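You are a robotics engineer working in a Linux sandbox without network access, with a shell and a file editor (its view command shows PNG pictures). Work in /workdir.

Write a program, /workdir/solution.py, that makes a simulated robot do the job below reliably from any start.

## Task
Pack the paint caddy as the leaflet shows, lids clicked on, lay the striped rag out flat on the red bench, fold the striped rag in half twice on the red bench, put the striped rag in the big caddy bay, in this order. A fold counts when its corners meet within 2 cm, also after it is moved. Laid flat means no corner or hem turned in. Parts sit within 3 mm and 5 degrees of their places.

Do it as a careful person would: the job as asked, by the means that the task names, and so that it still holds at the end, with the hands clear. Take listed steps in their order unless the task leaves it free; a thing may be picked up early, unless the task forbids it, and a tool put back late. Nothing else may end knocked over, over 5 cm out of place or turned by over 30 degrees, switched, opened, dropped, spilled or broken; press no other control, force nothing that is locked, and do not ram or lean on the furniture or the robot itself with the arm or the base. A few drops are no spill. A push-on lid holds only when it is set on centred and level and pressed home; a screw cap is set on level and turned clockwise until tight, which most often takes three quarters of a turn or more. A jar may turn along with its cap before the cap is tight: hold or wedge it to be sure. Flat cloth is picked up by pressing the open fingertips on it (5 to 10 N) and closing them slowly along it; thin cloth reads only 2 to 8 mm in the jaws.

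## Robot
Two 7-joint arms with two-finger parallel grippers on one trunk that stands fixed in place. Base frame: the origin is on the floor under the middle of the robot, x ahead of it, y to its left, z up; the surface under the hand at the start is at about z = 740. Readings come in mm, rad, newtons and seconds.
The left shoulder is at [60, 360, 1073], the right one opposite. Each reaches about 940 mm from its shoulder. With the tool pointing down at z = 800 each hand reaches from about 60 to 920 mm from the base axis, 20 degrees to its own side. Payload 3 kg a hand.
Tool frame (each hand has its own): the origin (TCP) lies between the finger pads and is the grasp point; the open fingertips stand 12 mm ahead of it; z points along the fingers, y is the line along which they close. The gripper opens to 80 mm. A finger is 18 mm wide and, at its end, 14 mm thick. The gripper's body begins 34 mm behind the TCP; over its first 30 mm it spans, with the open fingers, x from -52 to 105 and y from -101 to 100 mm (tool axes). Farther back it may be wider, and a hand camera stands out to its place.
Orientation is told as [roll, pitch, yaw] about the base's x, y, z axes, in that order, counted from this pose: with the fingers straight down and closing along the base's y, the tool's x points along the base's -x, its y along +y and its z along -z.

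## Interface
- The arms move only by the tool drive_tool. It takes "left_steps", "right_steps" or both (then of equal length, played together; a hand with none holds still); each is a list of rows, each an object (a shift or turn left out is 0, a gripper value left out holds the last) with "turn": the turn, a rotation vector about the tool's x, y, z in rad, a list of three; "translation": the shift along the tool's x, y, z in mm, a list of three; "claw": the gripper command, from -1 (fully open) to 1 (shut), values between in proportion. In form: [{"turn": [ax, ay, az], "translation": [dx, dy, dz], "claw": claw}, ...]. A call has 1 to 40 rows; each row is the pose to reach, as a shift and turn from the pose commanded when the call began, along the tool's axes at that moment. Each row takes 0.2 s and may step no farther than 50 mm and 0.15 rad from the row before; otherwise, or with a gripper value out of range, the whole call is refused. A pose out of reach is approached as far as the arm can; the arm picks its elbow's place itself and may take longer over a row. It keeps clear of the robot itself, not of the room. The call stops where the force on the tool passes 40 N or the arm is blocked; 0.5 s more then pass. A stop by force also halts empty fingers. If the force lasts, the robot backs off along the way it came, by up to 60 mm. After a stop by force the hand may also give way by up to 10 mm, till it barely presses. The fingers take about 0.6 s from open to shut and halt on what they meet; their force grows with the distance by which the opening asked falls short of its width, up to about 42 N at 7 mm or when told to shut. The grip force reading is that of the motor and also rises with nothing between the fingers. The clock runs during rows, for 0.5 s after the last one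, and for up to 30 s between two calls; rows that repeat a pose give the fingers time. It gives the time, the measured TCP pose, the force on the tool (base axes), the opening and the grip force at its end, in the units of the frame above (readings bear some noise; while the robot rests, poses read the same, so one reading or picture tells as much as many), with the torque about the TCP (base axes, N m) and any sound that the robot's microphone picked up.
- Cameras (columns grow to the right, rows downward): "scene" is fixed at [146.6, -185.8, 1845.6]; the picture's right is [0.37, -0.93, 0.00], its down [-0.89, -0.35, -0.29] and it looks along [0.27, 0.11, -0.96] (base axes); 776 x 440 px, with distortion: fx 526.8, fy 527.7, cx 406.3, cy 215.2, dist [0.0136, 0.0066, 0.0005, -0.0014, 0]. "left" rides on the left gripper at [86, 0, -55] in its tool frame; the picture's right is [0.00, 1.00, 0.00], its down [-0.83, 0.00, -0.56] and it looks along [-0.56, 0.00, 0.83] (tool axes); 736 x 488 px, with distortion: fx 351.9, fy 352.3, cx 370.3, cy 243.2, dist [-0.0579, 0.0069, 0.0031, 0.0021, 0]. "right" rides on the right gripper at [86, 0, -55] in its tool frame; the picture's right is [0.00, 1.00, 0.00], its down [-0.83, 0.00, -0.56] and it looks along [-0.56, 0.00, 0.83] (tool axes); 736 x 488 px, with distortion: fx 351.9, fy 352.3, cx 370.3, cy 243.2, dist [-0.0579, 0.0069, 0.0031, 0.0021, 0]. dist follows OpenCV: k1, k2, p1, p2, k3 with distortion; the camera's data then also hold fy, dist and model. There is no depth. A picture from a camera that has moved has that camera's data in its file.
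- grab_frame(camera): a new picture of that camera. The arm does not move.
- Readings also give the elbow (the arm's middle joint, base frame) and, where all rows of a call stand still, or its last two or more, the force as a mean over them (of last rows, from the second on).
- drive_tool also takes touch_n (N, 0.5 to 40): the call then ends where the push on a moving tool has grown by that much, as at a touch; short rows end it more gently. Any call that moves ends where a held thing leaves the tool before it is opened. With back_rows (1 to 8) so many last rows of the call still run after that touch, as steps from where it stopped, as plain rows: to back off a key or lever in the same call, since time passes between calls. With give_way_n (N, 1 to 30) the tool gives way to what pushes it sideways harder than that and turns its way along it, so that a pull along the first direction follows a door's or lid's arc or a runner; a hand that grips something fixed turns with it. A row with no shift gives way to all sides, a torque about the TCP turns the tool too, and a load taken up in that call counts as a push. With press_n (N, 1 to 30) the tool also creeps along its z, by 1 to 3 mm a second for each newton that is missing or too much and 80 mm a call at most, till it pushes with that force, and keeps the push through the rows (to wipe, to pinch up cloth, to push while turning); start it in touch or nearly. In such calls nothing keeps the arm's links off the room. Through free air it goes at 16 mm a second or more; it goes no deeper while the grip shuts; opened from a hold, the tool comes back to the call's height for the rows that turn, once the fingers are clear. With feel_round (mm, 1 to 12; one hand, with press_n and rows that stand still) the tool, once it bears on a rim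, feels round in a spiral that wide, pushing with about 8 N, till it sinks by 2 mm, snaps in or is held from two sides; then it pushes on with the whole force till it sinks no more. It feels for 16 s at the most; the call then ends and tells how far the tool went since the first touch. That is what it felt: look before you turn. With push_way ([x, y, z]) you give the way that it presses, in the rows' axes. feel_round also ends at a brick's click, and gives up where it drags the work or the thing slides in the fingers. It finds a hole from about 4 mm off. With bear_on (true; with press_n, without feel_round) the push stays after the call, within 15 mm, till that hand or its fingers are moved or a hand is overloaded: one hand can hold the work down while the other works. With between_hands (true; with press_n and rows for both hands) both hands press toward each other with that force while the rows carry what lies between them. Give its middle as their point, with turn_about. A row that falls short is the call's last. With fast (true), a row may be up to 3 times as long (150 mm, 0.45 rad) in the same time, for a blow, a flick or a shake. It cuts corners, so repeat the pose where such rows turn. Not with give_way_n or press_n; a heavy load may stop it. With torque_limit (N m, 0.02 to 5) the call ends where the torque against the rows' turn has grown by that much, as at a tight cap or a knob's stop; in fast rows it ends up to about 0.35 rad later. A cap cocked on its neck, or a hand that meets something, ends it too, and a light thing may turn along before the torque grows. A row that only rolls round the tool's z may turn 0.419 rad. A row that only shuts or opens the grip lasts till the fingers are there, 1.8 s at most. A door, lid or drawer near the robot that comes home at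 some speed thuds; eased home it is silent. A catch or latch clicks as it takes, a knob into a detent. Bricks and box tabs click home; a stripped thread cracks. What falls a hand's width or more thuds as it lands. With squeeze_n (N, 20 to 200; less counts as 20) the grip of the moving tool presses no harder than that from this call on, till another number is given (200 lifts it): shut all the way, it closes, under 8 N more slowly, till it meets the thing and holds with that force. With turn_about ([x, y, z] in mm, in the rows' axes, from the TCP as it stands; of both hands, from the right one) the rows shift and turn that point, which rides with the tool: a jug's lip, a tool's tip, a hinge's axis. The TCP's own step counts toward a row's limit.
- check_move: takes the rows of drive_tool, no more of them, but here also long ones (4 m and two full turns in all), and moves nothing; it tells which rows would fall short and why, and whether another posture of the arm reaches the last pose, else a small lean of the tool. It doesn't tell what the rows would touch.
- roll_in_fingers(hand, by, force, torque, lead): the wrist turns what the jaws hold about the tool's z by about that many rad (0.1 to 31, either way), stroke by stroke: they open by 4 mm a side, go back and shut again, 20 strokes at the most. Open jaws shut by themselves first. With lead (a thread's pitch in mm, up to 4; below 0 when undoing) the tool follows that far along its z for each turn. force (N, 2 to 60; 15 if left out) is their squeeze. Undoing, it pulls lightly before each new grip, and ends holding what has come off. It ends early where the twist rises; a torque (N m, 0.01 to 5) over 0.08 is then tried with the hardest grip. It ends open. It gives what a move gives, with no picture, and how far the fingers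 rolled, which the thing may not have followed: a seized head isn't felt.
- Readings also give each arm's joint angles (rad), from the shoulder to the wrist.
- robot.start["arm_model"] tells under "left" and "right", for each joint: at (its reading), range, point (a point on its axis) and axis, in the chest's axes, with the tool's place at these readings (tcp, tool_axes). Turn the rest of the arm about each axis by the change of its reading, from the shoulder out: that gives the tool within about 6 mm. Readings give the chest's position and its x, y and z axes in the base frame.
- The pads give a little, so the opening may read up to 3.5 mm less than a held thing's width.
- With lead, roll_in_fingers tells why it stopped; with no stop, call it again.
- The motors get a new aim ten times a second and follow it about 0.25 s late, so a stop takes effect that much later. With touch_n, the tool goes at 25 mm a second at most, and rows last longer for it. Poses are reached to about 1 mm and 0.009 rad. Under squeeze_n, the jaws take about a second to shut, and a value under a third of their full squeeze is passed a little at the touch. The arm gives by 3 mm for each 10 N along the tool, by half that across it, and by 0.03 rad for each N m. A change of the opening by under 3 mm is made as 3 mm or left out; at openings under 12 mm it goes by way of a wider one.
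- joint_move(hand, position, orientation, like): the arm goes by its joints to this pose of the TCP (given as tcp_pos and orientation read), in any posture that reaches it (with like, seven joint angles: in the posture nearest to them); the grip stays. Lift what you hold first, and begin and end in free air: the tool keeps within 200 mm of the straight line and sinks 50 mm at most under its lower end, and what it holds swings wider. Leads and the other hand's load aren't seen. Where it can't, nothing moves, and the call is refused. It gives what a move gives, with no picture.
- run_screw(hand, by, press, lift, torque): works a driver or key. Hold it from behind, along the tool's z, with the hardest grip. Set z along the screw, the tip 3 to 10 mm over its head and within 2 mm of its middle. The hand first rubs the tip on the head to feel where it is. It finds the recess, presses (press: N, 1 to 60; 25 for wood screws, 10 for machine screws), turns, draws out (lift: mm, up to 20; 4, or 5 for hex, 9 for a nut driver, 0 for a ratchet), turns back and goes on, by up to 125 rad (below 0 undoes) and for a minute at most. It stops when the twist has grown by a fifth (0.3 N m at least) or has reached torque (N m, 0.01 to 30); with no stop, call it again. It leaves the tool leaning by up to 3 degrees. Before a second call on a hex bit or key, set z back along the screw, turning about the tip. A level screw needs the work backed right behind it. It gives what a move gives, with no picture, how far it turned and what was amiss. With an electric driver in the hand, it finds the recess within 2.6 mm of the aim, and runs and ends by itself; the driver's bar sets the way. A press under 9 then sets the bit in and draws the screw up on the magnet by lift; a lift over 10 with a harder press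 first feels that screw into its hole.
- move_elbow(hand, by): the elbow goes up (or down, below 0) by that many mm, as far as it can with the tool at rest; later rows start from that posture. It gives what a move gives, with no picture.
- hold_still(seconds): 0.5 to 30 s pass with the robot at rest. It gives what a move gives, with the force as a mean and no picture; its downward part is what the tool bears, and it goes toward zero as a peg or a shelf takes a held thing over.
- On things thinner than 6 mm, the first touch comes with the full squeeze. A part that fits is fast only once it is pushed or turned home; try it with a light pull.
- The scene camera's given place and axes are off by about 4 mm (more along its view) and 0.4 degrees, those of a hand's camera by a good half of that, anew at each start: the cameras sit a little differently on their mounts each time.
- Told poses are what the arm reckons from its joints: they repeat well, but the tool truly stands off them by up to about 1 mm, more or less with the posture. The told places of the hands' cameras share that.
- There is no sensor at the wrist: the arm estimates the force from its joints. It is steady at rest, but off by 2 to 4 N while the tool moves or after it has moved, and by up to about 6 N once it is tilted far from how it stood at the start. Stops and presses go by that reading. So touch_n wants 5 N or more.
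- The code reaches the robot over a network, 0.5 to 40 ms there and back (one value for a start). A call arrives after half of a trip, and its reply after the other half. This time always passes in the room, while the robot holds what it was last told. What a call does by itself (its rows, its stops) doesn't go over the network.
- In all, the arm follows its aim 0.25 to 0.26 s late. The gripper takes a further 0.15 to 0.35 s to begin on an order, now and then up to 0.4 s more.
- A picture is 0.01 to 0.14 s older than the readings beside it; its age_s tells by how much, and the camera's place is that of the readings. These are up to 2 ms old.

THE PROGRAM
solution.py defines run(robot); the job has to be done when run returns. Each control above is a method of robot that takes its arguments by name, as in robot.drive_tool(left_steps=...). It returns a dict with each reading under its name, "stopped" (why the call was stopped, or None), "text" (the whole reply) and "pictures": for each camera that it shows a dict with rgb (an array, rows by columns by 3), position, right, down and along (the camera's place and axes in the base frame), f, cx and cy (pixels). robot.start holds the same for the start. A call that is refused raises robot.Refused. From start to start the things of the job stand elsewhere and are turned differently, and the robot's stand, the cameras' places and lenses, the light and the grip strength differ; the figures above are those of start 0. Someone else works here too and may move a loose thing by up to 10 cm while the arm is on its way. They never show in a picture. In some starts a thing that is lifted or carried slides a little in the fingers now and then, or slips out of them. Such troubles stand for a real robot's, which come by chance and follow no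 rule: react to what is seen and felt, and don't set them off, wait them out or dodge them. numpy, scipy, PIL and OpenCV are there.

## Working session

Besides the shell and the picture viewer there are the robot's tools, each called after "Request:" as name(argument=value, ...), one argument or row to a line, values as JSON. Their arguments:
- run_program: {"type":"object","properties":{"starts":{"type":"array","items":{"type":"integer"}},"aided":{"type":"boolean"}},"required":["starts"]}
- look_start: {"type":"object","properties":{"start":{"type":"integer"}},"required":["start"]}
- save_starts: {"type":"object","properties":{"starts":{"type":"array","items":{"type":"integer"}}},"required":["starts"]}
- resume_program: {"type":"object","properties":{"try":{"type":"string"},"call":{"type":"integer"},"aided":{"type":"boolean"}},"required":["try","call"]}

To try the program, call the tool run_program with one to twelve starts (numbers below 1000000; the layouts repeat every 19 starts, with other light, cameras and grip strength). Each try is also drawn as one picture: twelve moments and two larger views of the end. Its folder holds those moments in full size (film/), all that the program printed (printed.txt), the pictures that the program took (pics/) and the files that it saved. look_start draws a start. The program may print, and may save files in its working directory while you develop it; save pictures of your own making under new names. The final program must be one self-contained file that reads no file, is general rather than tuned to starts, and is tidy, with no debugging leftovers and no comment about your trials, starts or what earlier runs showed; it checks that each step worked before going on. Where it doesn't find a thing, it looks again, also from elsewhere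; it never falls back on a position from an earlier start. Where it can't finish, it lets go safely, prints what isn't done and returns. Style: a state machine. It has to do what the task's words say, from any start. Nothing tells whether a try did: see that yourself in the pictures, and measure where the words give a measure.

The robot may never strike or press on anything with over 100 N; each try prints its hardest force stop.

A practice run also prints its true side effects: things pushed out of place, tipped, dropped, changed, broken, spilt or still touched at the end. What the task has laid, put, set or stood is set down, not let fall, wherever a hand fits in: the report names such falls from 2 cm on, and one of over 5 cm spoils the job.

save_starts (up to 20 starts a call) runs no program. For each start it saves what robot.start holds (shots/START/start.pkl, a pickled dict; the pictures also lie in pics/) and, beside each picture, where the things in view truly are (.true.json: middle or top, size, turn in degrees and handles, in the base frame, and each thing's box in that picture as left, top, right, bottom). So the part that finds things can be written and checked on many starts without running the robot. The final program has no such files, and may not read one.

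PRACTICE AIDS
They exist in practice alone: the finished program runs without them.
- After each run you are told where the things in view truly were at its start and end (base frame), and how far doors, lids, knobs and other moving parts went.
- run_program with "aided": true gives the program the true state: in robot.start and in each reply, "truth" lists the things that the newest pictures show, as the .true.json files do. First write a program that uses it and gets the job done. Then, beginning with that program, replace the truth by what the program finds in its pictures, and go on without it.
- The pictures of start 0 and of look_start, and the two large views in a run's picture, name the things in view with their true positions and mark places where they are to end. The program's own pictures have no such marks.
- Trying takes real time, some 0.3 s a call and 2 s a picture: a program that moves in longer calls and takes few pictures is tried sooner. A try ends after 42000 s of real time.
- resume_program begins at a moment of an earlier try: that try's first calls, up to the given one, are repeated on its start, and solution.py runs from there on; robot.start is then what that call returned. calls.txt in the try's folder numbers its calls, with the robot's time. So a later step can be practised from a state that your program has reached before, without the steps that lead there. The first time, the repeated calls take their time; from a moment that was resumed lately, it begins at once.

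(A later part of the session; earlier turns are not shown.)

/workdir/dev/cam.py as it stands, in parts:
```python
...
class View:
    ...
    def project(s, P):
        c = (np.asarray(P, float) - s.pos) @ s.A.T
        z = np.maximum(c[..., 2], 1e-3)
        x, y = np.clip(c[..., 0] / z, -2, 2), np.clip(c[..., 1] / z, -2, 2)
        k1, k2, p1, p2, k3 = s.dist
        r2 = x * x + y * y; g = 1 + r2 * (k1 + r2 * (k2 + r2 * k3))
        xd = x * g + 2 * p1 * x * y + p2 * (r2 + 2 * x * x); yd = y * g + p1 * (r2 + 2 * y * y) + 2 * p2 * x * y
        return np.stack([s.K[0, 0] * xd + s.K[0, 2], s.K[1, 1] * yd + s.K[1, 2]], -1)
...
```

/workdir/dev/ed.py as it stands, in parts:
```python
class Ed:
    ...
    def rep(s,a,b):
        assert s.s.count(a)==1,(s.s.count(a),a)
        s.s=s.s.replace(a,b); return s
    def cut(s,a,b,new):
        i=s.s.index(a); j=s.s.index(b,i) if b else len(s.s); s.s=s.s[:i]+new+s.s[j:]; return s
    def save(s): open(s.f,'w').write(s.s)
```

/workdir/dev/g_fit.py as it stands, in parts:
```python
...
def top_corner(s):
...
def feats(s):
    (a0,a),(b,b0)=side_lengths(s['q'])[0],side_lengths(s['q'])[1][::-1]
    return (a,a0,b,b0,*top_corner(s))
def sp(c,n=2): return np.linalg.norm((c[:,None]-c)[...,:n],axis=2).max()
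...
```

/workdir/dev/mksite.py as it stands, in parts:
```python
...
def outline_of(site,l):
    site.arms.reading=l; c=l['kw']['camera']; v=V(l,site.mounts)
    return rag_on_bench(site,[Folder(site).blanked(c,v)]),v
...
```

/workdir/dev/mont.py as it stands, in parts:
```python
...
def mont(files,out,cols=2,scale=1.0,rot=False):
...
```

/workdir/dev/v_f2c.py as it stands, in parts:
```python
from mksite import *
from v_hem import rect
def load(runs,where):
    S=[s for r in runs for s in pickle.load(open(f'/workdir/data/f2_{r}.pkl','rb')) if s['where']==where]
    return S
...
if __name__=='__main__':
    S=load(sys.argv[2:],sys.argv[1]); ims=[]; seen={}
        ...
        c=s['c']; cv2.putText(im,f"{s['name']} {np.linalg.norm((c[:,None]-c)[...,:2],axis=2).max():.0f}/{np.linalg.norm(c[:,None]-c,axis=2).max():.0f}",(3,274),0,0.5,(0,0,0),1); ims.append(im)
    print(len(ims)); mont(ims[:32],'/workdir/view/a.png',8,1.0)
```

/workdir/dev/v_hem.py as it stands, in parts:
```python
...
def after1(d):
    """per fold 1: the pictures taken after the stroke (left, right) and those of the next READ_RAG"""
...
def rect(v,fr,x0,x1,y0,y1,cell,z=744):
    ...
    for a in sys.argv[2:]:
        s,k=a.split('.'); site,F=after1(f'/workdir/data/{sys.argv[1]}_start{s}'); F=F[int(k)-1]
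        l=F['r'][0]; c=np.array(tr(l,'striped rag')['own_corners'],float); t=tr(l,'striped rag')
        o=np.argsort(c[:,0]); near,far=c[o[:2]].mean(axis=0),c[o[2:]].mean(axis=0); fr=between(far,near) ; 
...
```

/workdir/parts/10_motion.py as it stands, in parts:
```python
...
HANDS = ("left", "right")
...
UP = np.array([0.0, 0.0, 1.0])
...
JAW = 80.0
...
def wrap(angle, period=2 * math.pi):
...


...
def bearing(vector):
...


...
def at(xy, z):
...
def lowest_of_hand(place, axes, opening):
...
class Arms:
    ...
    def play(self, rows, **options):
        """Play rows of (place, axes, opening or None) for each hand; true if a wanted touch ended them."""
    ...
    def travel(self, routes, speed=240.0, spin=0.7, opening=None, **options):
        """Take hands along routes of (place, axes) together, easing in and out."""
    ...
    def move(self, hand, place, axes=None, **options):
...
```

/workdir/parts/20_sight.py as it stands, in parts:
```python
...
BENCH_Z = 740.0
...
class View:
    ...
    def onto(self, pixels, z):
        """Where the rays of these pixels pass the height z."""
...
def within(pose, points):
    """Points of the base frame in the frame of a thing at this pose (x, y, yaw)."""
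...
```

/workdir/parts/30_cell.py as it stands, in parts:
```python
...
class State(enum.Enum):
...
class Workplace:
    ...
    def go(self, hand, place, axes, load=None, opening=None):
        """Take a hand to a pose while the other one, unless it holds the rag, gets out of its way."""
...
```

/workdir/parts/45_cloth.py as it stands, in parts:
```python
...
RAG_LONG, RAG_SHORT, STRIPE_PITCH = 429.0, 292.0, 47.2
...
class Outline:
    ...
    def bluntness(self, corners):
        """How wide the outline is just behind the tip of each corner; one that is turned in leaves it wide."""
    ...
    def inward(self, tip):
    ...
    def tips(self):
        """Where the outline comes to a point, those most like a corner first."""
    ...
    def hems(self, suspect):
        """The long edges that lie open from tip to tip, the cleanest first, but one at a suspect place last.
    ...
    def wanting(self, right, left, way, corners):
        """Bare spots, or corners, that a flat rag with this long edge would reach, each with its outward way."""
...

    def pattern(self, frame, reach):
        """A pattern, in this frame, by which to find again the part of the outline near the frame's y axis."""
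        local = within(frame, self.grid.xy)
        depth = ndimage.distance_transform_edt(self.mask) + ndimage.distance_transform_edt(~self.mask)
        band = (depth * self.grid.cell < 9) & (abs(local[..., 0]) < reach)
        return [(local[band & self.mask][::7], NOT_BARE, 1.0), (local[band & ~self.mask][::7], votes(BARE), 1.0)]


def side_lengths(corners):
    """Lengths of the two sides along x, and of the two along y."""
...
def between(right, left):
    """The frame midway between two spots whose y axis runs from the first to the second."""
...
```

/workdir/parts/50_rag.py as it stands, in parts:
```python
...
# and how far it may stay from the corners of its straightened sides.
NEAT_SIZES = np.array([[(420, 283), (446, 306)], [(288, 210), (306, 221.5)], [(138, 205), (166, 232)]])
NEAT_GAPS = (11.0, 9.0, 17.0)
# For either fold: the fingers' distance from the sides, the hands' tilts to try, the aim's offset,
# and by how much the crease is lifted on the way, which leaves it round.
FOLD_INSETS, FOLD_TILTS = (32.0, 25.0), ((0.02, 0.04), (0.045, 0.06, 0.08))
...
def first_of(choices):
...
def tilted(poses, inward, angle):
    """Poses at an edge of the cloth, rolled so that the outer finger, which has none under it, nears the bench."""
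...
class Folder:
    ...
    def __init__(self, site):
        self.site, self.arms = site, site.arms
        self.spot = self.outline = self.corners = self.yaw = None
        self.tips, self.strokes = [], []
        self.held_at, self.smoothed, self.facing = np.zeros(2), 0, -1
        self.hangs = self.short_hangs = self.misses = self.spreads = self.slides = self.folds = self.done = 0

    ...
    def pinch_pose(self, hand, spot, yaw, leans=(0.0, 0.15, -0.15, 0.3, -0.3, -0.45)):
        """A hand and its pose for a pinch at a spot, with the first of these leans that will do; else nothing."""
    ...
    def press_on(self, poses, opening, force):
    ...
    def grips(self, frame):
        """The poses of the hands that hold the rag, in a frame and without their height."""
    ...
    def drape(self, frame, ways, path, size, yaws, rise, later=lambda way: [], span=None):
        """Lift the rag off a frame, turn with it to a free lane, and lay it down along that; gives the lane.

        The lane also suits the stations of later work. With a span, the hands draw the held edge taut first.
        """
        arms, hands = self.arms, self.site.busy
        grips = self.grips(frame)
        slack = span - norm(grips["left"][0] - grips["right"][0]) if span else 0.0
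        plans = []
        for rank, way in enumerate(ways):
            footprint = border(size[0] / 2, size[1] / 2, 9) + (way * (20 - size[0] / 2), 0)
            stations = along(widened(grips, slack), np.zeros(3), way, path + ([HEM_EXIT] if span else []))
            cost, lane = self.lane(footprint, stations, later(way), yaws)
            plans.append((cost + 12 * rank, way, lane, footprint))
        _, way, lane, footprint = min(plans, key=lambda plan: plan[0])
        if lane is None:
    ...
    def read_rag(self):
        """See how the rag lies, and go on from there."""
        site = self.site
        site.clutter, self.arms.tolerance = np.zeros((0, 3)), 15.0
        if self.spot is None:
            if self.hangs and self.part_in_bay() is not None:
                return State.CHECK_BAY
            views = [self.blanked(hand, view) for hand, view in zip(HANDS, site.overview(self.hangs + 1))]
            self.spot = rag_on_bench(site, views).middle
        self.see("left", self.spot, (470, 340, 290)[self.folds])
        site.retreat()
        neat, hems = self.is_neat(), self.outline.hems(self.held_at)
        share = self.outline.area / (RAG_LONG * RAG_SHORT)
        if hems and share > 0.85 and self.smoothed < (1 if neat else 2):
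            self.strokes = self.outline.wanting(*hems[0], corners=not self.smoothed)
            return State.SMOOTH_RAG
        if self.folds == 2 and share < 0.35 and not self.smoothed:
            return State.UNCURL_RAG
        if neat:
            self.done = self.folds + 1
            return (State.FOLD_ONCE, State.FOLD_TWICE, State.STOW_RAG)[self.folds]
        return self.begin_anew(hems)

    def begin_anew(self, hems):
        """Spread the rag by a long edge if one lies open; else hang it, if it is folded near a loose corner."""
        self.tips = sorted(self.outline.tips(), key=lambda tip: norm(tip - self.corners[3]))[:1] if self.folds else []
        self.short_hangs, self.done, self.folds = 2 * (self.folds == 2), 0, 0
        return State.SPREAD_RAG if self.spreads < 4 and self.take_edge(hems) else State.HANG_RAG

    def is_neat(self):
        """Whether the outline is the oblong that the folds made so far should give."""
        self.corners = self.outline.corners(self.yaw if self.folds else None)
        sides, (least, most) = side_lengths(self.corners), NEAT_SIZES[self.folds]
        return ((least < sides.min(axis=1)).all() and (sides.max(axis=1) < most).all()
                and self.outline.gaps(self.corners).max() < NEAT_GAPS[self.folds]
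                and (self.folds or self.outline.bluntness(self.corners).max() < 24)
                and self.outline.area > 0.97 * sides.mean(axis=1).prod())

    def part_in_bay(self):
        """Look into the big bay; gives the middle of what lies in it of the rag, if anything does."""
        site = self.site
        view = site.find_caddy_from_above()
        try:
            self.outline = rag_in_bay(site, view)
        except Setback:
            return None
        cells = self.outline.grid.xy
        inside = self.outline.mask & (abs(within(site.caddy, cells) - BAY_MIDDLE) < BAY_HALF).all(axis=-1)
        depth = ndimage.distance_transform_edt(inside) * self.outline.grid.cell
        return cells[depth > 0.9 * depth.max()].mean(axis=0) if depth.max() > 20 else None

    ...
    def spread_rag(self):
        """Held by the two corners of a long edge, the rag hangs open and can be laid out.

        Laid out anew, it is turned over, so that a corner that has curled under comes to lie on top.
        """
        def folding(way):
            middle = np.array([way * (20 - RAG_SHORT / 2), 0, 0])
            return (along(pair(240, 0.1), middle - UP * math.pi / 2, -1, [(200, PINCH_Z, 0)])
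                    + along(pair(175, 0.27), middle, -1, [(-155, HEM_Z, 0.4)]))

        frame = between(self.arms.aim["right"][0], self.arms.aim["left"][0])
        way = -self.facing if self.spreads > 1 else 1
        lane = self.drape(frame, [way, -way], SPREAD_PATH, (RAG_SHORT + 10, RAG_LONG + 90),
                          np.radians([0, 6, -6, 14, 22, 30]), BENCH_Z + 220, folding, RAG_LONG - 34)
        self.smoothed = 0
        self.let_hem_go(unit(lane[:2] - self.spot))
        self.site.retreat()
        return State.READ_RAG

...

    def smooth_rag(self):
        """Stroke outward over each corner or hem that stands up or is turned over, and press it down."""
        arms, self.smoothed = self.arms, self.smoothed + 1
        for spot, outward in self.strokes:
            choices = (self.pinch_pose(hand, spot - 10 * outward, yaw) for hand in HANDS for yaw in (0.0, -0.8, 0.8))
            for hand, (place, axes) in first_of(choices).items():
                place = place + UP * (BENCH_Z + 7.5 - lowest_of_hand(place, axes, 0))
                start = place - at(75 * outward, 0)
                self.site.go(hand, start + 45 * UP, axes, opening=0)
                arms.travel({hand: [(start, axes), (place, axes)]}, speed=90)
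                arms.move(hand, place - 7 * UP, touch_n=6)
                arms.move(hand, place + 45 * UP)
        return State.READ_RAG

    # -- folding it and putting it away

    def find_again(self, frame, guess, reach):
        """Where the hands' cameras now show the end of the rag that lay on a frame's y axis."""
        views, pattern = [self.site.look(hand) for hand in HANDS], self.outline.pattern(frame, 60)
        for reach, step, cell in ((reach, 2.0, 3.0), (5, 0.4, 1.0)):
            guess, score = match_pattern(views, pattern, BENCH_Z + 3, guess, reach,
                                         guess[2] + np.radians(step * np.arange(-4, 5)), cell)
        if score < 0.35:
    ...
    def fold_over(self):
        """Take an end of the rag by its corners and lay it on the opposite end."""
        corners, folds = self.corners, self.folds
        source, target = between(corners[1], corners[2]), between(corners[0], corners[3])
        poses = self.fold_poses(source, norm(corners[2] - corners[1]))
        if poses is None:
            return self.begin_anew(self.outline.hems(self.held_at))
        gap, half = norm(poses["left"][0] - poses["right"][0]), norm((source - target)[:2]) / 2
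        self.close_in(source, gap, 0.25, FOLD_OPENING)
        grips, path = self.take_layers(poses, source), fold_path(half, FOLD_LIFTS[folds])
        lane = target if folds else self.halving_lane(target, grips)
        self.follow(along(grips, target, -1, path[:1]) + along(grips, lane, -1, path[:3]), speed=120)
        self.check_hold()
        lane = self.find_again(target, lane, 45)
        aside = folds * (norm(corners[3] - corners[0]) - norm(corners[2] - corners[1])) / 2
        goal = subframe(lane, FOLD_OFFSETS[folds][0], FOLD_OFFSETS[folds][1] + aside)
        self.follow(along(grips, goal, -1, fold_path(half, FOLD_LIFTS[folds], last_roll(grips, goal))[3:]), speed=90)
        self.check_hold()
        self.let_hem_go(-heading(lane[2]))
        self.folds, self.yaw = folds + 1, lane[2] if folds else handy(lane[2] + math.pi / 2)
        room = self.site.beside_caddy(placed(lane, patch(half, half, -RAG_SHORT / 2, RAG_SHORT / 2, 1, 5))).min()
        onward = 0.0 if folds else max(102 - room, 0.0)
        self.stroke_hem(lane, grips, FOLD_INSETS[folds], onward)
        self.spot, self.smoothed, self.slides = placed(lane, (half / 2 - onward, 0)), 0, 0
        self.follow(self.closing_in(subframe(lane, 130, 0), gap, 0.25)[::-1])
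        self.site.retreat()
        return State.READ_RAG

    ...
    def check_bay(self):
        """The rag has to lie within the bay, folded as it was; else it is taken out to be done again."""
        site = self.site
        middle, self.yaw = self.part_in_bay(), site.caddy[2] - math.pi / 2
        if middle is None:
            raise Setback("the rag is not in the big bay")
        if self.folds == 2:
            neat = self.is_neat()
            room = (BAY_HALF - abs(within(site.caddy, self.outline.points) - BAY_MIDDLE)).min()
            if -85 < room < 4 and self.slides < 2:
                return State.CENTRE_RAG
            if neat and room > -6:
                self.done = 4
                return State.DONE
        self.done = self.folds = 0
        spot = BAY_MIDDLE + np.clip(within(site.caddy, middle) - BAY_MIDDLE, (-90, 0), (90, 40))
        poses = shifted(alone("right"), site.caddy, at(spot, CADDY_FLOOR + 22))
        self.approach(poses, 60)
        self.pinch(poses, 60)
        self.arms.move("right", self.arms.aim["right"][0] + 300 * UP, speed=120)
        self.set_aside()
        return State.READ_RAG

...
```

```bash
cd /workdir/dev; cat > g_fit2.py <<'EOF'
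from g_fit import *
def table(where):
    last={}
    for s in S:
        if s['where']==where and sp(s['c'])<70: last.setdefault((s['run'],s['name']),[]).append(s)
    return [v[-1] if where=='bay' else next((s for s in v if s['prev']=='UNCURL_RAG'),v[0]) for v in last.values()]
def score(s,f):
    a,a0,b,b0,off,end,sl,w,ed=f
    dx=max(off-1,1.5*(a-146),2*(146-a)); dy=max(1.5*(b-215),-end,1.3*s['gaps'][3],2*(217-b0),2*(b0-218),2*(215-b))
    return np.hypot(dx,dy)+max(0,-sl-0.02)*250+max(0,sl-0.05)*100
if __name__=='__main__':
  for where in ('bay','bench'):
    T=table(where); R=sorted([(score(s,feats(s)),sp(s['c']),sp(s['c'],3),s['name'],s) for s in T],key=lambda r:r[0])
    print(where,len(R),'good',sum(r[1]<20 for r in R))
    print(' '.join(f"{r[0]:.0f}:{r[1]:.0f}/{r[2]:.0f}"+(f"({r[3]})" if r[1]>=19.5 and r[0]<21 else '') for r in R if r[0]<34))
EOF
python3 g_fit2.py; python3 g_fit.py bench | awk '$2+0<26' | grep -E "^ *(17|18|15|16)" | cut -c1-130
```

```text
bay 74 good 36
5:11/18 6:5/17 7:11/16 7:8/19 7:8/20 8:11/17 8:8/18 8:6/12 9:14/15 9:7/9 10:6/13 10:11/15 10:9/13 10:10/10 10:8/18 10:10/11 10:18/20 11:14/18 11:22/38(96.4) 12:5/15 12:11/12 12:9/10 12:17/25 13:14/15 13:8/9 13:10/16 13:17/18 13:12/13 14:31/31(78.1) 14:29/41(125.1) 16:12/15 17:13/13 18:18/24 18:13/14 18:21/23(165.1) 19:9/13 19:18/22 19:26/26(130.1) 20:14/17 21:31/32(169.6) 21:30/31 21:21/21 21:26/31 22:21/22 22:23/23 24:20/24 24:18/18 25:24/30 27:20/23 28:30/34 29:26/27 29:21/21 29:24/25 31:28/28 31:26/27 32:39/39 33:34/35 34:27/27
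bench 81 good 50
15:13/14 16:30/31(169.6) 16:11/12 17:12/12 17:8/8 17:23/23(185.2) 17:11/21 18:29/30(125.1) 18:13/17 18:13/15 19:15/16 19:12/20 19:11/11 19:9/10 19:17/17 19:16/20 20:13/17 20:9/13 21:10/11 21:16/25 21:9/14 21:21/24(148.3) 21:15/16 22:22/22 22:20/20 22:13/13 22:14/15 22:10/16 22:9/18 22:28/28 22:27/27 23:25/25 23:26/26 23:14/19 24:17/23 24:22/22 24:12/13 24:23/25 24:14/15 24:14/18 24:27/27 24:17/19 24:12/18 25:17/18 25:13/16 25:16/21 25:22/26 25:19/20 26:13/21 26:14/14 26:9/11 26:19/20 27:22/23 27:17/38 27:14/18 27:12/12 27:11/19 27:16/17 28:13/18 28:16/16 29:19/28 30:23/23 30:19/22 30:28/28 31:39/39 31:30/31 31:25/29 32:39/39 33:12/12 33:60/61 34:16/16
 189.2   7/ 7 a 151 152 b 222 222 off   6 end  -1 sl -0.01 w 0.95 B g 5 | x   5   5   0   5 y -11  -7 -12  -7 z  5
 171.1   9/14 a 152 150 b 217 227 off  10 end   0 sl -0.01 w 0.95 B g 3 | x   4   2   4  11 y  -5 -10  -5  -7 z 12
 182.3   9/16 a 155 154 b 220 225 off  13 end  -3 sl  0.01 w 0.94 B g 3 | x  11  11   4  13 y  -2  -2  -4  -1 z 14
 150.2  11/12 a 152 155 b 218 227 off   4 end  -0 sl -0.03 w 0.95 B g 4 | x  10   7  -0   6 y  -2  -6  -6  -5 z  7
 180.2  11/11 a 155 152 b 221 223 off  11 end  -1 sl  0.01 w 0.96 W g 5 | x   9   7  -2   8 y  -7  -8  -7  -6 z  7
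 157.1  12/13 a 156 149 b 223 226 off  15 end  -8 sl -0.01 w 0.96 W g 8 | x  11   3   8  16 y  -2 -10  -8 -10 z  6
 187.1  12/13 a 151 154 b 223 225 off   7 end  -2 sl -0.03 w 0.95 B g 5 | x   3   0   1   5 y  -5 -14  -3  -3 z  4
 172.2  12/16 a 160 154 b 220 223 off  12 end  -2 sl  0.00 w 0.95 B g 5 | x  15  14   3  15 y  -4  -5  -5  -1 z 10
 176.2  12/13 a 156 155 b 218 226 off   9 end  -1 sl  0.00 w 0.96 W g 2 | x  12   6  -0   8 y   3  -2  -0  -4 z 11
 178.2  12/13 a 155 155 b 223 221 off  10 end  -7 sl -0.04 w 0.95 B g 2 | x   6   3  -1  11 y -10  -5  -2  -5 z  6
 173.2  13/17 a 156 154 b 218 224 off  14 end  -1 sl  0.02 w 0.96 W g 2 | x  12  10   1  13 y  -3 -10  -2  -5 z 12
 168.1  13/18 a 160 154 b 217 225 off  15 end  -5 sl -0.02 w 0.95 B g 4 | x  12   9   2  13 y   2  -2  -4 -11 z 12
 165.1  14/19 a 155 151 b 225 224 off   7 end  -2 sl -0.01 w 0.93 B g 9 | x  15   7   5   9 y   1  -9  -9 -12 z 13
 157.3  14/16 a 157 152 b 217 224 off  18 end  -2 sl  0.01 w 0.95 W g 2 | x  11   7   4  17 y  -3  -1  -2  -4 z 13
 162.3  14/17 a 157 153 b 215 225 off  11 end  -1 sl  0.00 w 0.95 W g 2 | x  16  14   2  15 y   1  -0  -2  -6 z 15
 156.2  15/16 a 158 155 b 219 227 off  10 end  -1 sl -0.03 w 0.95 B g 5 | x  14  11   1   9 y   1  -2  -6 -10 z 11
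 183.2  15/15 a 162 154 b 216 225 off  15 end  -6 sl -0.03 w 0.96 W g 4 | x  14  10   2  15 y  -4  -1  -4 -12 z  7
 172.1  15/17 a 161 154 b 219 224 off  14 end  -1 sl  0.01 w 0.95 B g 2 | x  17  13   2  14 y  -2  -2  -3   0 z  8
 178.3  16/20 a 157 151 b 224 221 off  14 end  -5 sl  0.02 w 0.95 B g 4 | x  11  11   1  16 y  -8 -12  -2  -9 z 15
 168.2  16/23 a 159 151 b 219 223 off  14 end  -8 sl -0.03 w 0.94 B g 8 | x  11  11   2  14 y   2  -1  -7 -14 z 16
 189.1  16/17 a 156 152 b 220 224 off  18 end  -3 sl  0.04 w 0.94 B g 2 | x  10   5   4  18 y  -4 -15  -5  -5 z  6
 168.4  17/18 a 156 150 b 217 227 off  12 end  -2 sl  0.03 w 0.95 W g 7 | x  14  14  -1  11 y  -1  -3  -9  -7 z  8
 169.1  20/20 a 159 150 b 223 222 off   7 end  -6 sl -0.01 w 0.95 W g 8 | x  21  14   3   8 y   1  -0  -6  -9 z 12
 151.2  22/22 a 151 142 b 229 221 off   5 end  -5 sl  0.05 w 0.96 B g11 | x   2  10  24  11 y -19 -10 -14  -3 z  5
 151.1  22/22 a 157 153 b 225 225 off  12 end  -2 sl -0.01 w 0.97 W g 5 | x  10   6   3  15 y -11 -20  -4  -1 z  4
 182.2  22/23 a 156 154 b 221 228 off  17 end   0 sl  0.00 w 0.95 B g10 | x   5   4  -1  18 y  -9 -10 -13  -2 z 15
 155.2  22/26 a 158 159 b 227 226 off  15 end  -3 sl -0.01 w 0.96 W g 4 | x  10  16   4  20 y -21  -3  -0  -7 z 22
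 185.2  23/23 a 154 150 b 216 221 off  17 end  -4 sl  0.04 w 0.96 B g 6 | x   4  11  17  18 y   1   4 -19   0 z  7
 158.2  23/24 a 163 156 b 213 224 off  19 end  -1 sl  0.02 w 0.95 B g 3 | x  15  26   3  20 y  -2  -0  -2  -3 z  5
 183.3  23/25 a 166 153 b 221 221 off  24 end  -5 sl  0.08 w 0.97 W g 8 | x  20  18   2  25 y  -3  -0  -9  -6 z 16
 171.3  24/26 a 156 152 b 224 231 off   9 end -15 sl  0.00 w 0.94 B g 2 | x  11  14   4  11 y -26  -5  -3 -22 z 16
 178.1  25/25 a 161 154 b 219 222 off   9 end  -7 sl  0.01 w 0.95 W g 8 | x  26  25   1  12 y  -5   1  -6  -4 z  4/workdir/dev/g_fit.py:7: RuntimeWarning: Mean of empty slice.
  waves=np.exp(2j*np.pi*(x[inner]-slopes[:,None]*y[inner])/P).mean(axis=1); k=abs(waves).argmax()
numpy/_core/_methods.py:136: RuntimeWarning: invalid value encountered in divide
  ret = um.true_divide(
```

```bash
cd /workdir/dev; cat > v_f1.py <<'EOF'
from v_hem import *
rows=[]
for a in sys.argv[2:]:
    s,k=a.split('.'); site,F=after1(f'/workdir/data/{sys.argv[1]}_start{s}'); F=F[int(k)-1]
    l=F['r'][0]; t=tr(l,'striped rag'); c=np.array(t['own_corners'],float); o,v=outline_of(site,l)
    mid=c[:,:2].mean(0); fr=np.array([*mid,bearing(o.middle-mid)])
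    im=rect(v,fr,-30,130,-175,175,0.8)
    for p in c:
        q=within(fr,v.onto(v.project(p),744)[0]); cv2.circle(im,(int((q[1]+175)/.8),int((q[0]+30)/.8)),3,(0,255,255) if p[2]>745 else (0,255,0),1)
    cv2.putText(im,a+f" z {(c[:,2]-740).astype(int)}",(3,14),0,0.5,(0,255,255),1); rows.append(im)
mont(rows,'/workdir/view/a.png',4,1.0)
EOF
python3 v_f1.py 059 173.1 176.1 180.1 182.1 185.1 185.2 171.3 189.3 174.1 183.1 172.1 178.2 && echo ok
```

```text
ok
```

View /workdir/view/a.png

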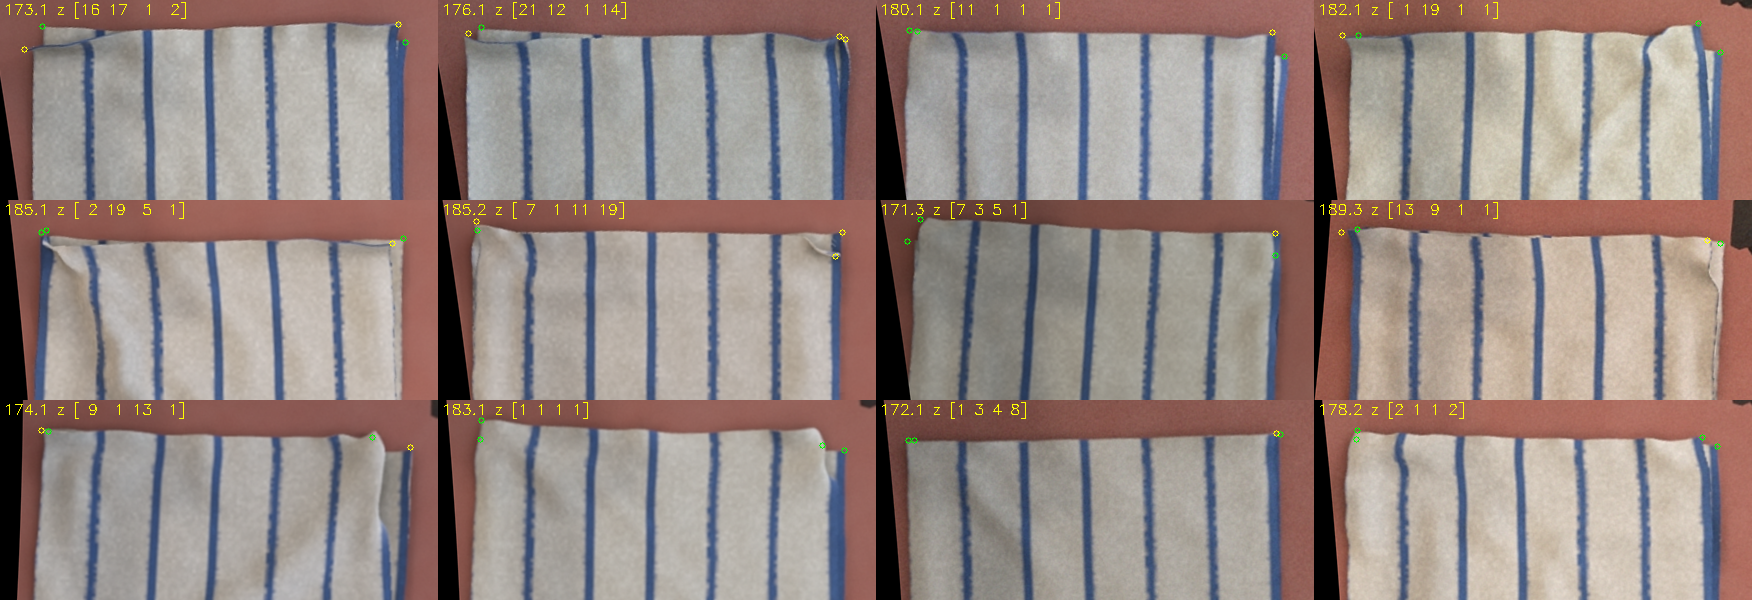

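```bash
cd /workdir; cp parts/50_rag.py dev/50_rag_059.py.txt; cp parts/45_cloth.py dev/45_cloth_059.py.txt; cat dev/ed.py; cat dev/build.sh; cat dev/x9.py | head -40; cat dev/e11.py | head -30; sed -n 120,235p parts/10_motion.py; cd dev; cat > g_fit3.py <<'EOF'
from g_fit2 import *
def score(s,f,loft):
    a,a0,b,b0,off,end,sl,w,ed=f
    a-=4*loft; b0-=6*loft
    dx=max(off-1-2*loft,8*(1-off),1.5*(a-146),2*(146-a)); dy=max(1.5*(b-215-loft),-end,1.3*s['gaps'][3],2*abs(b0-217.5),2*(215-b))
    return np.hypot(dx,dy)+max(0,-sl-0.02)*250+max(0,sl-0.05)*100
for where in ('bay','bench'):
    T=[s for s in table(where) if s['run']!='034' or where=='bay']; R=sorted([(score(s,feats(s),where=='bench'),sp(s['c']),sp(s['c'],3),s['name'],s) for s in T],key=lambda r:r[0])
    print(where,len(R),'good',sum(r[1]<20 for r in R))
    print(' '.join(f"{r[0]:.0f}:{r[1]:.0f}/{r[2]:.0f}"+(f"({r[3]})" if r[1]>=19.5 and r[0]<21 else '') for r in R if r[0]<28))
EOF
python3 g_fit3.py 2>/dev/null
```

```text
class Ed:
    def __init__(s,f): s.f='/workdir/'+f; s.s=open(s.f).read()
    def rep(s,a,b):
        assert s.s.count(a)==1,(s.s.count(a),a)
        s.s=s.s.replace(a,b); return s
    def cut(s,a,b,new):
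        i=s.s.index(a); j=s.s.index(b,i) if b else len(s.s); s.s=s.s[:i]+new+s.s[j:]; return s
    def save(s): open(s.f,'w').write(s.s)
#!/bin/bash
cd /workdir; cat parts/*.py dev/spy.py "$@" dev/tail.py > solution.py; python3 -c "import ast;ast.parse(open('/workdir/solution.py').read())" && wc -l solution.py

def begin(robot):
    site = dev_site(robot); f = Folder(site); f.folds = 2; f.yaw = -math.pi / 2; f.hangs = 1
    c = np.array(robot.truth['striped rag']['centre'][:2]) if 'striped rag' in robot.truth else np.array([567., -20])
    f.spot = c
    f.see("left", f.spot, 290); f.is_neat()
    f.crease = subframe(between(f.corners[1], f.corners[2]), 0, 0, math.pi / 2)
    f.bay = subframe(site.caddy, 0, 0, -math.pi / 2)
    R(f, "before", None); site.find_caddy_from_above()
    return site, f, site.arms
def R(f, tag, cam='right'):
    if cam: f.site.robot.grab_frame(camera=cam)
    c = within(f.bay, np.array(f.site.robot.truth['striped rag']['own_corners'], float))
    if not hasattr(f, 'order'): f.order = ORDER
    c = c[f.order]
    print('RAG', tag, 'L1', c[0, :2].round().tolist(), 'x', (c - c[0])[1:, 0].round().tolist(), 'y', (c - c[0])[1:, 1].round().tolist(), 'z', (c[:, 2] - 740).round().tolist(),
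          'd', round(np.linalg.norm(c[:, None] - c, axis=2).max()), 'top', f.site.robot.truth['striped rag']['top_z'] - 740, 'w', f.arms.width('right'), '#', f.site.robot.n)
ORDER = [2, 1, 0, 3]
def shallow(f, hold=18, opening=32, tilt=0.11, force=8, pitch=0.0, x=0.0, anchor=1.0, least=3.0):
    global PINCH_FORCE
    arms, frame = f.arms, f.crease; inward = heading(frame[2] + math.pi / 2)
    poses = shifted({'right': (np.zeros(3), attitude(0, pitch))}, frame, (x, hold - opening / 2, PINCH_Z + 3))
    f.approach(poses, opening); PINCH_FORCE = force
    f.pinch(tilted(poses, inward, tilt), opening, anchor * inward, check=False); PINCH_FORCE = 8.0
    low = arms.aim["right"][0]
    arms.move("right", at(low, STOW_PATH[0][1] + 4 + 0.3 * force), speed=60)
    R(f, f'pinch {hold} {opening} {tilt} {force} {pitch} {x} {anchor}')
    if arms.width("right") > least: return True
    with contextlib.suppress(Setback): arms.move("right", low + 5 * UP, speed=60)
    f.let_go(20, [30 * UP])
    return False
def put_back(f):
    f.arms.move("right", at(f.arms.aim["right"][0], PINCH_Z), speed=60); f.let_go(24, [40 * UP]); R(f, 'put back')
def carry(f, beyond=9, pitch=0.0):
    site, arms = f.site, f.arms
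    start = within(site.caddy, arms.aim["right"][0])[1] - beyond
    f.follow([shifted({"right": (np.zeros(3), attitude(0, pitch, roll))}, site.caddy, (0, y + beyond, z)) for y, z, roll in STOW_PATH if y < start - 20], speed=70)
    onward = at(heading(site.caddy[2] - math.pi / 2), 0)
    arms.move("right", arms.aim["right"][0] + 4 * onward - 9 * UP, touch_n=8)
    f.let_go(20, [3 * onward + 15 * UP, 10 * onward + 50 * UP]); R(f, 'laid')
def run(robot):
    site, f, arms = begin(robot)
    if not walk(f, (-90, -60, -30, 0)): return
    carry(f)
    f.dab("right", at(placed(site.caddy, (0, 19)), CADDY_FLOOR + 21)); site.find_caddy_from_above(); R(f, 'bay', None)
        self.robot = robot
        self.reading = robot.start
        self.aim = {hand: self.pose(hand) for hand in HANDS}
        self.heard = ""
        self.stuck = set()
        self.tolerance = 6.0

    def pose(self, hand):
        roll, pitch, yaw = self.reading[hand + "_orientation"]
        return np.array(self.reading[hand + "_tcp_pos"], float), attitude(yaw, pitch, roll)

    def place(self, hand):
        return self.pose(hand)[0]

    def width(self, hand):
        return float(self.reading[hand + "_gripper_width"])

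    def force(self, hand):
        return np.array(self.reading[hand + "_contact_force"], float)

    def is_cramped(self, hand):
        joints = self.reading[hand + "_joint angles"]
        return hand in self.stuck or abs(joints[2]) > 1.0 or abs(joints[4]) > 1.4 or joints[5] < 0.1

    def _steps(self, hand, poses):
        origin, axes = self.aim[hand]
        steps = []
        for place, facing, opening in poses:
            step = {"translation": (axes.T @ (place - origin)).tolist(), "turn": turn_between(axes, facing).tolist()}
            if opening is not None:
                step["claw"] = float(np.clip(1 - 2 * opening / JAW, -1, 1))
            steps.append(step)
        return steps

    def allows(self, hand, route):
        steps = self._steps(hand, [(place, axes, None) for place, axes in route])
        return "short" not in self.robot.check_move(**{hand + "_steps": steps})["text"]

    def play(self, rows, **options):
        """Play rows of (place, axes, opening or None) for each hand; true if a wanted touch ended them."""
        for first in range(0, len(next(iter(rows.values()))), 40):
            part = {hand: poses[first:first + 40] for hand, poses in rows.items()}
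            steps = {hand + "_steps": self._steps(hand, poses) for hand, poses in part.items()}
            self.reading = self.robot.drive_tool(**steps, **options)
            stopped, text = self.reading["stopped"], self.reading["text"]
            self.heard += "".join(line for line in text.splitlines() if line.startswith("heard"))
            missed = 0.0
            for hand, poses in part.items():
                (place, facing, _), (here, axes) = poses[-1], self.pose(hand)
                off = max(norm(here - place), 125 * norm(turn_between(axes, facing)))
                self.aim[hand] = (here, axes) if stopped or off > 5 or "press_n" in options else (place, facing)
                missed = max(missed, off)
            if stopped and "touch_n" in options and "the force on the tool" in stopped:
                return True
            if stopped:
                raise Setback(f"the move was stopped ({stopped})")
            if "out of reach" in text and missed > self.tolerance:
                self.stuck |= {hand for hand in part if f"{hand} hand out of reach" in text}
                raise Setback("a hand fell short of its aim")
        return False

    def unwind(self, hand, place, axes):
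        """Go to a pose in free air by the joints, ending with the elbow up."""
        (yaw, pitch, roll), twist = angles(hand, place, axes)
        like = [-SIDE[hand] * bearing(place - SHOULDER[hand]), -0.1, 0.0, 2.2, 0.0, 1.0 + pitch, twist - 0.785]
        self.reading = self.robot.joint_move(hand=hand, position=place.tolist(), like=[float(q) for q in like],
                                             orientation=[float(roll), float(pitch), float(wrap(yaw))])
        self.aim[hand] = self.pose(hand)
        self.stuck.discard(hand)

    def route(self, hand, place, axes, height):
        """Poses that lead up to a height, across, round the shoulder if need be, and down to a pose."""
        start, facing = self.aim[hand]
        first, last = at(start, max(start[2], height)), at(place, max(place[2], height))
        before, after = angles(hand, first, facing)[0], angles(hand, last, axes)[0]
        route = [(first, facing)]
        for share in np.arange(1, 6) / 6:
            via, turn = first + share * (last - first), attitude(*(before + share * (after - before)))
            while stretch(hand, via, turn) < WRIST_NEAR + 10:
                via = via + 5 * unit(at(via - SHOULDER[hand], 0))
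            route.append((via, turn))
        return route + [(last, axes), (np.asarray(place, float), axes)]

    def travel(self, routes, speed=240.0, spin=0.7, opening=None, **options):
        """Take hands along routes of (place, axes) together, easing in and out."""
        legs = {}
        for hand, route in routes.items():
            poses = [self.aim[hand]] + [(np.asarray(p, float), a) for p, a in route]
            times = [max(norm(b[0] - a[0]) / speed, norm(turn_between(a[1], b[1])) / spin, 1e-6)
                     for a, b in zip(poses, poses[1:])]
            legs[hand] = poses, np.concatenate([[0.0], np.cumsum(times)])
        needed = max(times[-1] for _, times in legs.values()) / 0.2
        count = 1
        while True:
            index = np.arange(count)
            pace = np.minimum(1.0, (np.minimum(index, index[::-1]) + 1) * 0.4)
            if pace.sum() >= needed:
                break
            count += 1
        rows = {}
        for hand, (poses, times) in legs.items():
            rows[hand] = []
            gap = opening.get(hand) if isinstance(opening, dict) else opening
            for t in np.cumsum(pace) / pace.sum() * times[-1]:
                k = int(np.clip(np.searchsorted(times, t) - 1, 0, len(poses) - 2))
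                share = (t - times[k]) / (times[k + 1] - times[k])
                (p, a), (q, b) = poses[k], poses[k + 1]
                rows[hand].append((p + share * (q - p), a @ turned(share * turn_between(a, b)), gap))
        return self.play(rows, **options)

    def move(self, hand, place, axes=None, **options):
        return self.travel({hand: [(place, self.aim[hand][1] if axes is None else axes)]}, **options)

    def jaws(self, hands, openings, **options):
        """Step the fingers through these openings with the hands at rest."""
        return self.play({hand: [(*self.aim[hand], gap) for gap in openings] for hand in hands}, **options)
bay 74 good 36
5:11/18 6:5/17 7:11/16 7:8/19 7:8/20 8:11/17 8:8/18 8:6/12 9:14/15 10:11/15 10:7/9 10:9/13 10:6/13 10:10/10 10:8/18 10:10/11 10:18/20 11:14/18 11:22/38(96.4) 12:5/15 12:11/12 12:9/10 12:17/25 13:14/15 13:8/9 13:10/16 13:17/18 13:12/13 14:31/31(78.1) 14:29/41(125.1) 16:12/15 17:13/13 18:18/24 18:13/14 18:21/23(165.1) 19:9/13 19:18/22 20:14/17 21:31/32 21:21/21 21:26/31 22:21/22 22:23/23 24:18/18 24:20/24 25:24/30 27:30/31 28:20/23 28:30/34
bench 54 good 31
9:13/15 9:9/14 10:15/16 10:9/13 10:13/13 10:30/31(169.6) 11:11/12 11:12/12 12:10/16 12:17/17 13:17/19 13:17/18 13:15/16 14:8/8 14:14/19 14:9/11 14:12/12 15:16/20 15:20/20(169.1) 15:23/23(185.2) 15:11/11 16:13/16 16:12/13 17:16/16 17:21/24(148.3) 17:17/23 17:13/17 17:23/25(171.3) 17:16/17 17:22/23(182.2) 18:26/26(178.1) 18:14/15 19:22/22(151.1) 19:13/18 19:14/15 19:22/22(151.2) 20:22/26(155.2) 20:30/31(171.2) 20:23/23(158.2) 20:27/27(140.1) 21:25/25 22:14/14 23:16/16 26:12/12 28:28/28 28:24/26 28:39/39
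```

```bash
cd /workdir/dev; cat > /tmp/p60.py <<'EOF'
import sys; sys.path.insert(0,'/workdir/dev')
from ed import Ed
e=Ed('parts/45_cloth.py')
e.rep('''    def pattern(self, frame, reach):''','''    def top_corner(self, frame):
        """By its stripes, how far the top layer ends short of a frame's y axis and of its x axis; and their slope.

        The frame lies at the loose corner of the twice folded rag; one long hem of the rag is blue, the other white.
        """
        x, y = within(frame, self.grid.xy[self.blue]).T
        near, slopes = abs(y + 60) < 40, np.arange(-0.25, 0.251, 0.01)
        inner = near & (35 < x) & (x < 120)
        waves = np.exp(2j * math.pi * (x[inner] - slopes[:, None] * y[inner]) / STRIPE_PITCH).sum(axis=1)
        best = abs(waves).argmax()
        first = 3.5 if (near & (x < 25)).sum() * self.grid.cell ** 2 > 150 else -3.5
        short = (np.angle(waves[best]) * STRIPE_PITCH / math.tau - first + 8) % STRIPE_PITCH - 8
        stripe = np.sort(np.append(y[(abs(x - slopes[best] * y - short - first - STRIPE_PITCH) < 2) & (y > -70)], -70))
        return short, -stripe[np.append(np.diff(stripe) > 4, True) & (stripe > -60)].min(initial=70), slopes[best]

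    def pattern(self, frame, reach):''')
e.rep('''        return short, -stripe[np.append(np.diff(stripe) > 4, True) & (stripe > -60)].min(initial=70), slopes[best]''',
'''        return short, -stripe[np.append(np.diff(stripe) > 4, True).argmax()], slopes[best]''')
e.save()
e=Ed('parts/50_rag.py')
e.rep("[(288, 210), (306, 221.5)]","[(288, 210), (308, 222.5)]")
e.rep('''NEAT_GAPS = (11.0, 9.0, 17.0)
''','''NEAT_GAPS = (11.0, 9.0, 17.0)
NEAT_MISFIT, MOST_LIFTS = 17.8, 80
''')
e.rep("self.hangs = self.short_hangs = self.misses = self.spreads = self.slides = self.folds = self.done = 0",
      "self.hangs = self.short_hangs = self.misses = self.spreads = self.slides = self.lifts = 0\n        self.folds = self.done = 0")
e.rep('''        grips = self.grips(frame)
        slack''','''        grips, self.lifts = self.grips(frame), self.lifts + 1
        slack''')
e.cut('''        neat, hems = self.is_neat(), self.outline.hems(self.held_at)''','''        if self.folds == 2 and share < 0.35''','''        neat, hems = self.is_neat(), self.outline.hems(self.held_at)
        share = self.outline.area / (RAG_LONG * RAG_SHORT)
        if hems and share > 0.85 and self.smoothed < (1 if neat else 3 if self.has_size() else 2):
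            self.strokes = self.smoothed and self.blunt_corners() or self.outline.wanting(*hems[0], not self.smoothed)
            return State.SMOOTH_RAG
''')
e.rep('''        self.tips = sorted(self.outline.tips(), key''','''        if self.lifts > MOST_LIFTS:
            return State.GIVE_UP
        self.tips = sorted(self.outline.tips(), key''')
e.cut('''    def is_neat(self):''','''    def part_in_bay''','''    def is_neat(self, loft=1):
        """Whether the outline is the oblong that the folds made so far should give."""
        self.corners = self.outline.corners(self.yaw if self.folds else None)
        return (self.has_size() and not self.blunt_corners()
                and self.outline.area > 0.97 * side_lengths(self.corners).mean(axis=1).prod()
                and (self.folds < 2 or self.misfit(loft) < NEAT_MISFIT + max(self.lifts - 0.7 * MOST_LIFTS, 0) / 6))

    def has_size(self):
        sides, (least, most) = side_lengths(self.corners), NEAT_SIZES[self.folds]
        return (least < sides.min(axis=1)).all() and (sides.max(axis=1) < most).all()

    def blunt_corners(self):
        """Where an outline of the right size falls short of its corners, each with its outward way."""
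        corners, outline = self.corners, self.outline
        blunt = (outline.gaps(corners) > NEAT_GAPS[self.folds]) | (outline.bluntness(corners) > 24) & (self.folds == 0)
        return [(corner + 4 * way, -way) for corner in corners[blunt & self.has_size()]
                for way in [outline.inward(corner)]]

    def misfit(self, loft):
        """About how far apart the corners of the twice folded rag lie; its crease has loft till it is pressed.

        The stripes tell where the top layer ends; a layer that ends short makes the other half of its sheet stand out.
        """
        corners = self.corners
        (_, length), (crease, width) = side_lengths(corners) - loft * np.array([(4, 4), (6, 1)])
        short, aside, slope = self.outline.top_corner(at(corners[3], between(corners[0], corners[3])[2]))
        along = max(short - 1 - 2 * loft, 8 * (1 - short), 1.5 * abs(length - 146))
        across = max(aside, 1.5 * abs(width - 215), 2 * abs(crease - 217.5), 1.3 * self.outline.gaps(corners)[3])
        return math.hypot(along, across) + max(250 * (-slope - 0.02), 100 * (slope - 0.05), 0)

''')
e.rep("        way = -self.facing if self.spreads > 1 else 1\n        lane = self.drape(frame, [way, -way],","        lane = self.drape(frame, [-self.facing, self.facing],")
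e.rep("        Laid out anew, it is turned over, so that a corner that has curled under comes to lie on top.",
      "        It is turned over, so that the pinched hem, and a corner that has curled under, come to lie on top.")
e.cut('''    def smooth_rag(self):''','''    # -- folding it and''','''    def iron(self, poses, outward):
        """Press the fingertips on the cloth and spread them: the inner one stays and holds it, the outer one smooths it."""
        arms, way = self.arms, at(outward, 0)
        for hand, (place, axes) in poses.items():
            poses.update(tilted({hand: (place, axes)}, outward, 0.012 - axes[2, 1] * np.sign(axes[:, 1] @ way)))
        self.press_on(poses, 12, 6)
        gaps = [12, 12, *np.linspace(12, JAW, 10), JAW, JAW]
        arms.play({hand: [(arms.aim[hand][0] + way * (lag - 12) / 2, axes, gap) for gap, lag in zip(gaps, [12, *gaps])]
                   for hand, (_, axes) in poses.items()}, press_n=6)

    def stroke(self, spot, outward):
        """Stroke outward to a spot with the shut fingertips just above the cloth, and press it down there."""
        arms = self.arms
        choices = (self.pinch_pose(hand, spot - 12 * outward, yaw) for hand in HANDS for yaw in (0.0, -0.8, 0.8))
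        for hand, (place, axes) in first_of(choices).items():
            place = place + UP * (BENCH_Z + 7.5 - lowest_of_hand(place, axes, 0))
            start = place - at(75 * outward, 0)
            self.site.go(hand, start + 45 * UP, axes, opening=0)
            arms.travel({hand: [(start, axes), (place, axes)]}, speed=90)
            arms.move(hand, place - 7 * UP, touch_n=6)
            arms.move(hand, place + 45 * UP)

    def smooth_rag(self):
        """Stroke over each corner or hem that stands up or is turned over; iron what that has not opened."""
        arms, self.smoothed = self.arms, self.smoothed + 1
        for spot, outward in self.strokes:
            yaws = sorted(wrap(bearing(outward) + np.array([-1, 1]) * math.pi / 2), key=abs) * (self.smoothed > 1)
            poses = first_of(self.pinch_pose(hand, spot - 50 * outward, yaw) for yaw in yaws for hand in HANDS)
            for hand, (place, axes) in poses.items():
                place = place - at(32 * outward, 0)
                self.site.go(hand, place + 50 * UP, axes, opening=12)
                self.iron({hand: (place, axes)}, outward)
                arms.move(hand, arms.aim[hand][0] + 55 * UP)
            if not poses:
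                self.stroke(spot, outward)
        return State.READ_RAG

''')
e.rep('''        self.folds, self.yaw = folds + 1,''','''        self.folds, self.lifts, self.yaw = folds + 1, self.lifts + 1,''')
e.rep("            neat = self.is_neat()\n            room","            neat = self.is_neat(loft=0)\n            room")
e.rep('''                return State.DONE
        self.done = self.folds = 0
''','''                return State.DONE
            if self.lifts > MOST_LIFTS:
                self.done = 2
                return State.GIVE_UP
        self.done = self.folds = 0
''')
e.save()
EOF
python3 /tmp/p60.py; grep -n "def wrap" -A4 ../parts/10_motion.py; grep -n "def attitude" -A8 ../parts/10_motion.py;  grep -n "def angles" -A12 ../parts/10_motion.py; grep -n "def in_reach" -A8 ../parts/10_motion.py; grep -E "^(==|RAG)" ../runs/059_start173/printed.txt | grep -A12 "FOLD_ONCE" | head -14 | cut -c1-170; cat spy.py tail.py e7.py
```

```text
45:def wrap(angle, period=2 * math.pi):
46-    return (angle + period / 2) % period - period / 2
47-
48-
49-def heading(angle):
31:def attitude(yaw=0.0, pitch=0.0, roll=0.0):
32-    """Tool axes (as columns) for an orientation in the robot's convention."""
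33-    return Rotation.from_euler("xyz", [roll, pitch, yaw]).as_matrix() @ FINGERS_DOWN
34-
35-
36-def turned(vector):
37-    return Rotation.from_rotvec(vector).as_matrix()
38-
39-
87:def angles(hand, place, axes):
88-    """Yaw, pitch and roll of a pose, the yaw wound as the wrist can take it, and the wrist's twist."""
89-    roll, pitch, yaw = Rotation.from_matrix(axes @ FINGERS_DOWN).as_euler("xyz")
90-    outward = bearing(place - 207 * axes[:, 2] - SHOULDER[hand])
91-    twist = wrap(SIDE[hand] * (yaw - outward) + 0.785)
92-    return np.array([outward + SIDE[hand] * (twist - 0.785), pitch, roll]), twist
93-
94-
95-def in_reach(hand, place, axes, spare=0.0):
96-    return (WRIST_NEAR <= stretch(hand, place, axes) <= WRIST_FAR - spare
97-            and abs(angles(hand, place, axes)[1]) < 2.7)
98-
99-
95:def in_reach(hand, place, axes, spare=0.0):
96-    return (WRIST_NEAR <= stretch(hand, place, axes) <= WRIST_FAR - spare
97-            and abs(angles(hand, place, axes)[1]) < 2.7)
98-
99-
100-def clearance(place, axes, opening, points):
101-    """How far the hand at this pose stays from points that stand on the bench."""
102-    x, y, z = ((points - place) @ axes).T
103-    y, half = abs(y), opening / 2
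== FOLD_ONCE  765
RAG refound [-14.0, 2.0, -0.4]
RAG mid [[140, 159, 116], [140, -127, 122], [1, -140, 1], [4, 153, 1]] 0.54 136.0 w [2.8, 2.8] # 314
RAG over [[41, 140, 30], [37, -145, 35], [-4, -139, 1], [4, 153, 1]] 0.5 48.0 w [2.8, 2.8] # 317
RAG hands [[29.0, 112.0, 39.0], [29.0, -117.0, 38.0]]
RAG gone [[40, 145, 5], [51, -149, 7], [-4, -139, 1], [4, 153, 1]] 0.5 19.0 w [39.5, 39.9] # 320
RAG stroked [[-3, 143, 16], [18, -145, 17], [-6, -139, 1], [6, 154, 2]] 0.51 18.0 w [0.0, 0.0] # 326
== READ_RAG  866
== HANG_RAG  874
== HANG_RAG  1032
== HANG_RAG  1206
== HANG_RAG  1462
== HANG_RAG  1655
--

import pickle as _pk, time as _tm
class Spy:
    def __init__(s, robot):
        s._r = robot; s.start = robot.start; s.Refused = robot.Refused; s.n = 0; s.log = []; s.truth = {}; s.t0=_tm.time()
        s._note(robot.start)
    def _note(s, r):
        for t in r.get('truth') or []: s.truth[t['name']] = t
    def __getattr__(s, name):
        def call(**kw):
            t = _tm.time()
            try: r = getattr(s._r, name)(**kw)
            except s.Refused as e:
                print('  REFUSED', name, e); raise
            s.n += 1; s._note(r)
            d = {k: v for k, v in r.items() if k != 'pictures'}
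            d['call'] = name; d['kw'] = kw; d['n'] = s.n
            d['cams'] = {c: {k: v for k, v in p.items() if k != 'rgb'} for c, p in (r.get('pictures') or {}).items()}
            with open('log.pkl', 'ab') as f: _pk.dump(d, f)
            if name in ('drive_tool', 'joint_move', 'hold_still', 'move_elbow'):
                hs = [h for h in ('left', 'right') if h + '_steps' in kw or kw.get('hand') == h] or ['left', 'right']
                known = ('time', 'left_', 'right_', 'chest', 'left joints', 'right joints')
                extra = [l for l in r['text'].split('\n') if not l.startswith(known)]
                o = {k: v for k, v in kw.items() if not k.endswith('_steps')}
                print(f"  #{s.n} t={r['time']} r={_tm.time()-t:.1f}", *[f"{h[0].upper()}{len(kw.get(h+'_steps',[]))} {r[h+'_tcp_pos']} o{r[h+'_orientation']} F{r[h+'_contact_force']} w{r[h+'_gripper_width']}" for h in hs], o or '', extra or '')
            elif name == 'grab_frame': print(f"  #{s.n} pic {kw['camera']}")
            else: print(f"  #{s.n} {name} {r['text'][:200]}")
            return r
        return call

_run = run
def run(robot):
    spy = Spy(robot)
    try: _run(spy)
    except Exception:
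        import traceback; print('CRASH', ' | '.join(l.strip()[:110] for l in traceback.format_exc().splitlines() if l.strip(' ~^'))[-700:])
    print('real', round(_tm.time() - spy.t0)); print(' ' * 3000)
def run(robot):
    site = dev_site(robot); f = Folder(site); f.spot = np.array([570., 185]); f.spreads = 1; f.smoothed = True
    robot.drive_tool(left_steps=[{}], right_steps=[{}], squeeze_n=200)
    go_on(f, State.READ_RAG, 18)
```

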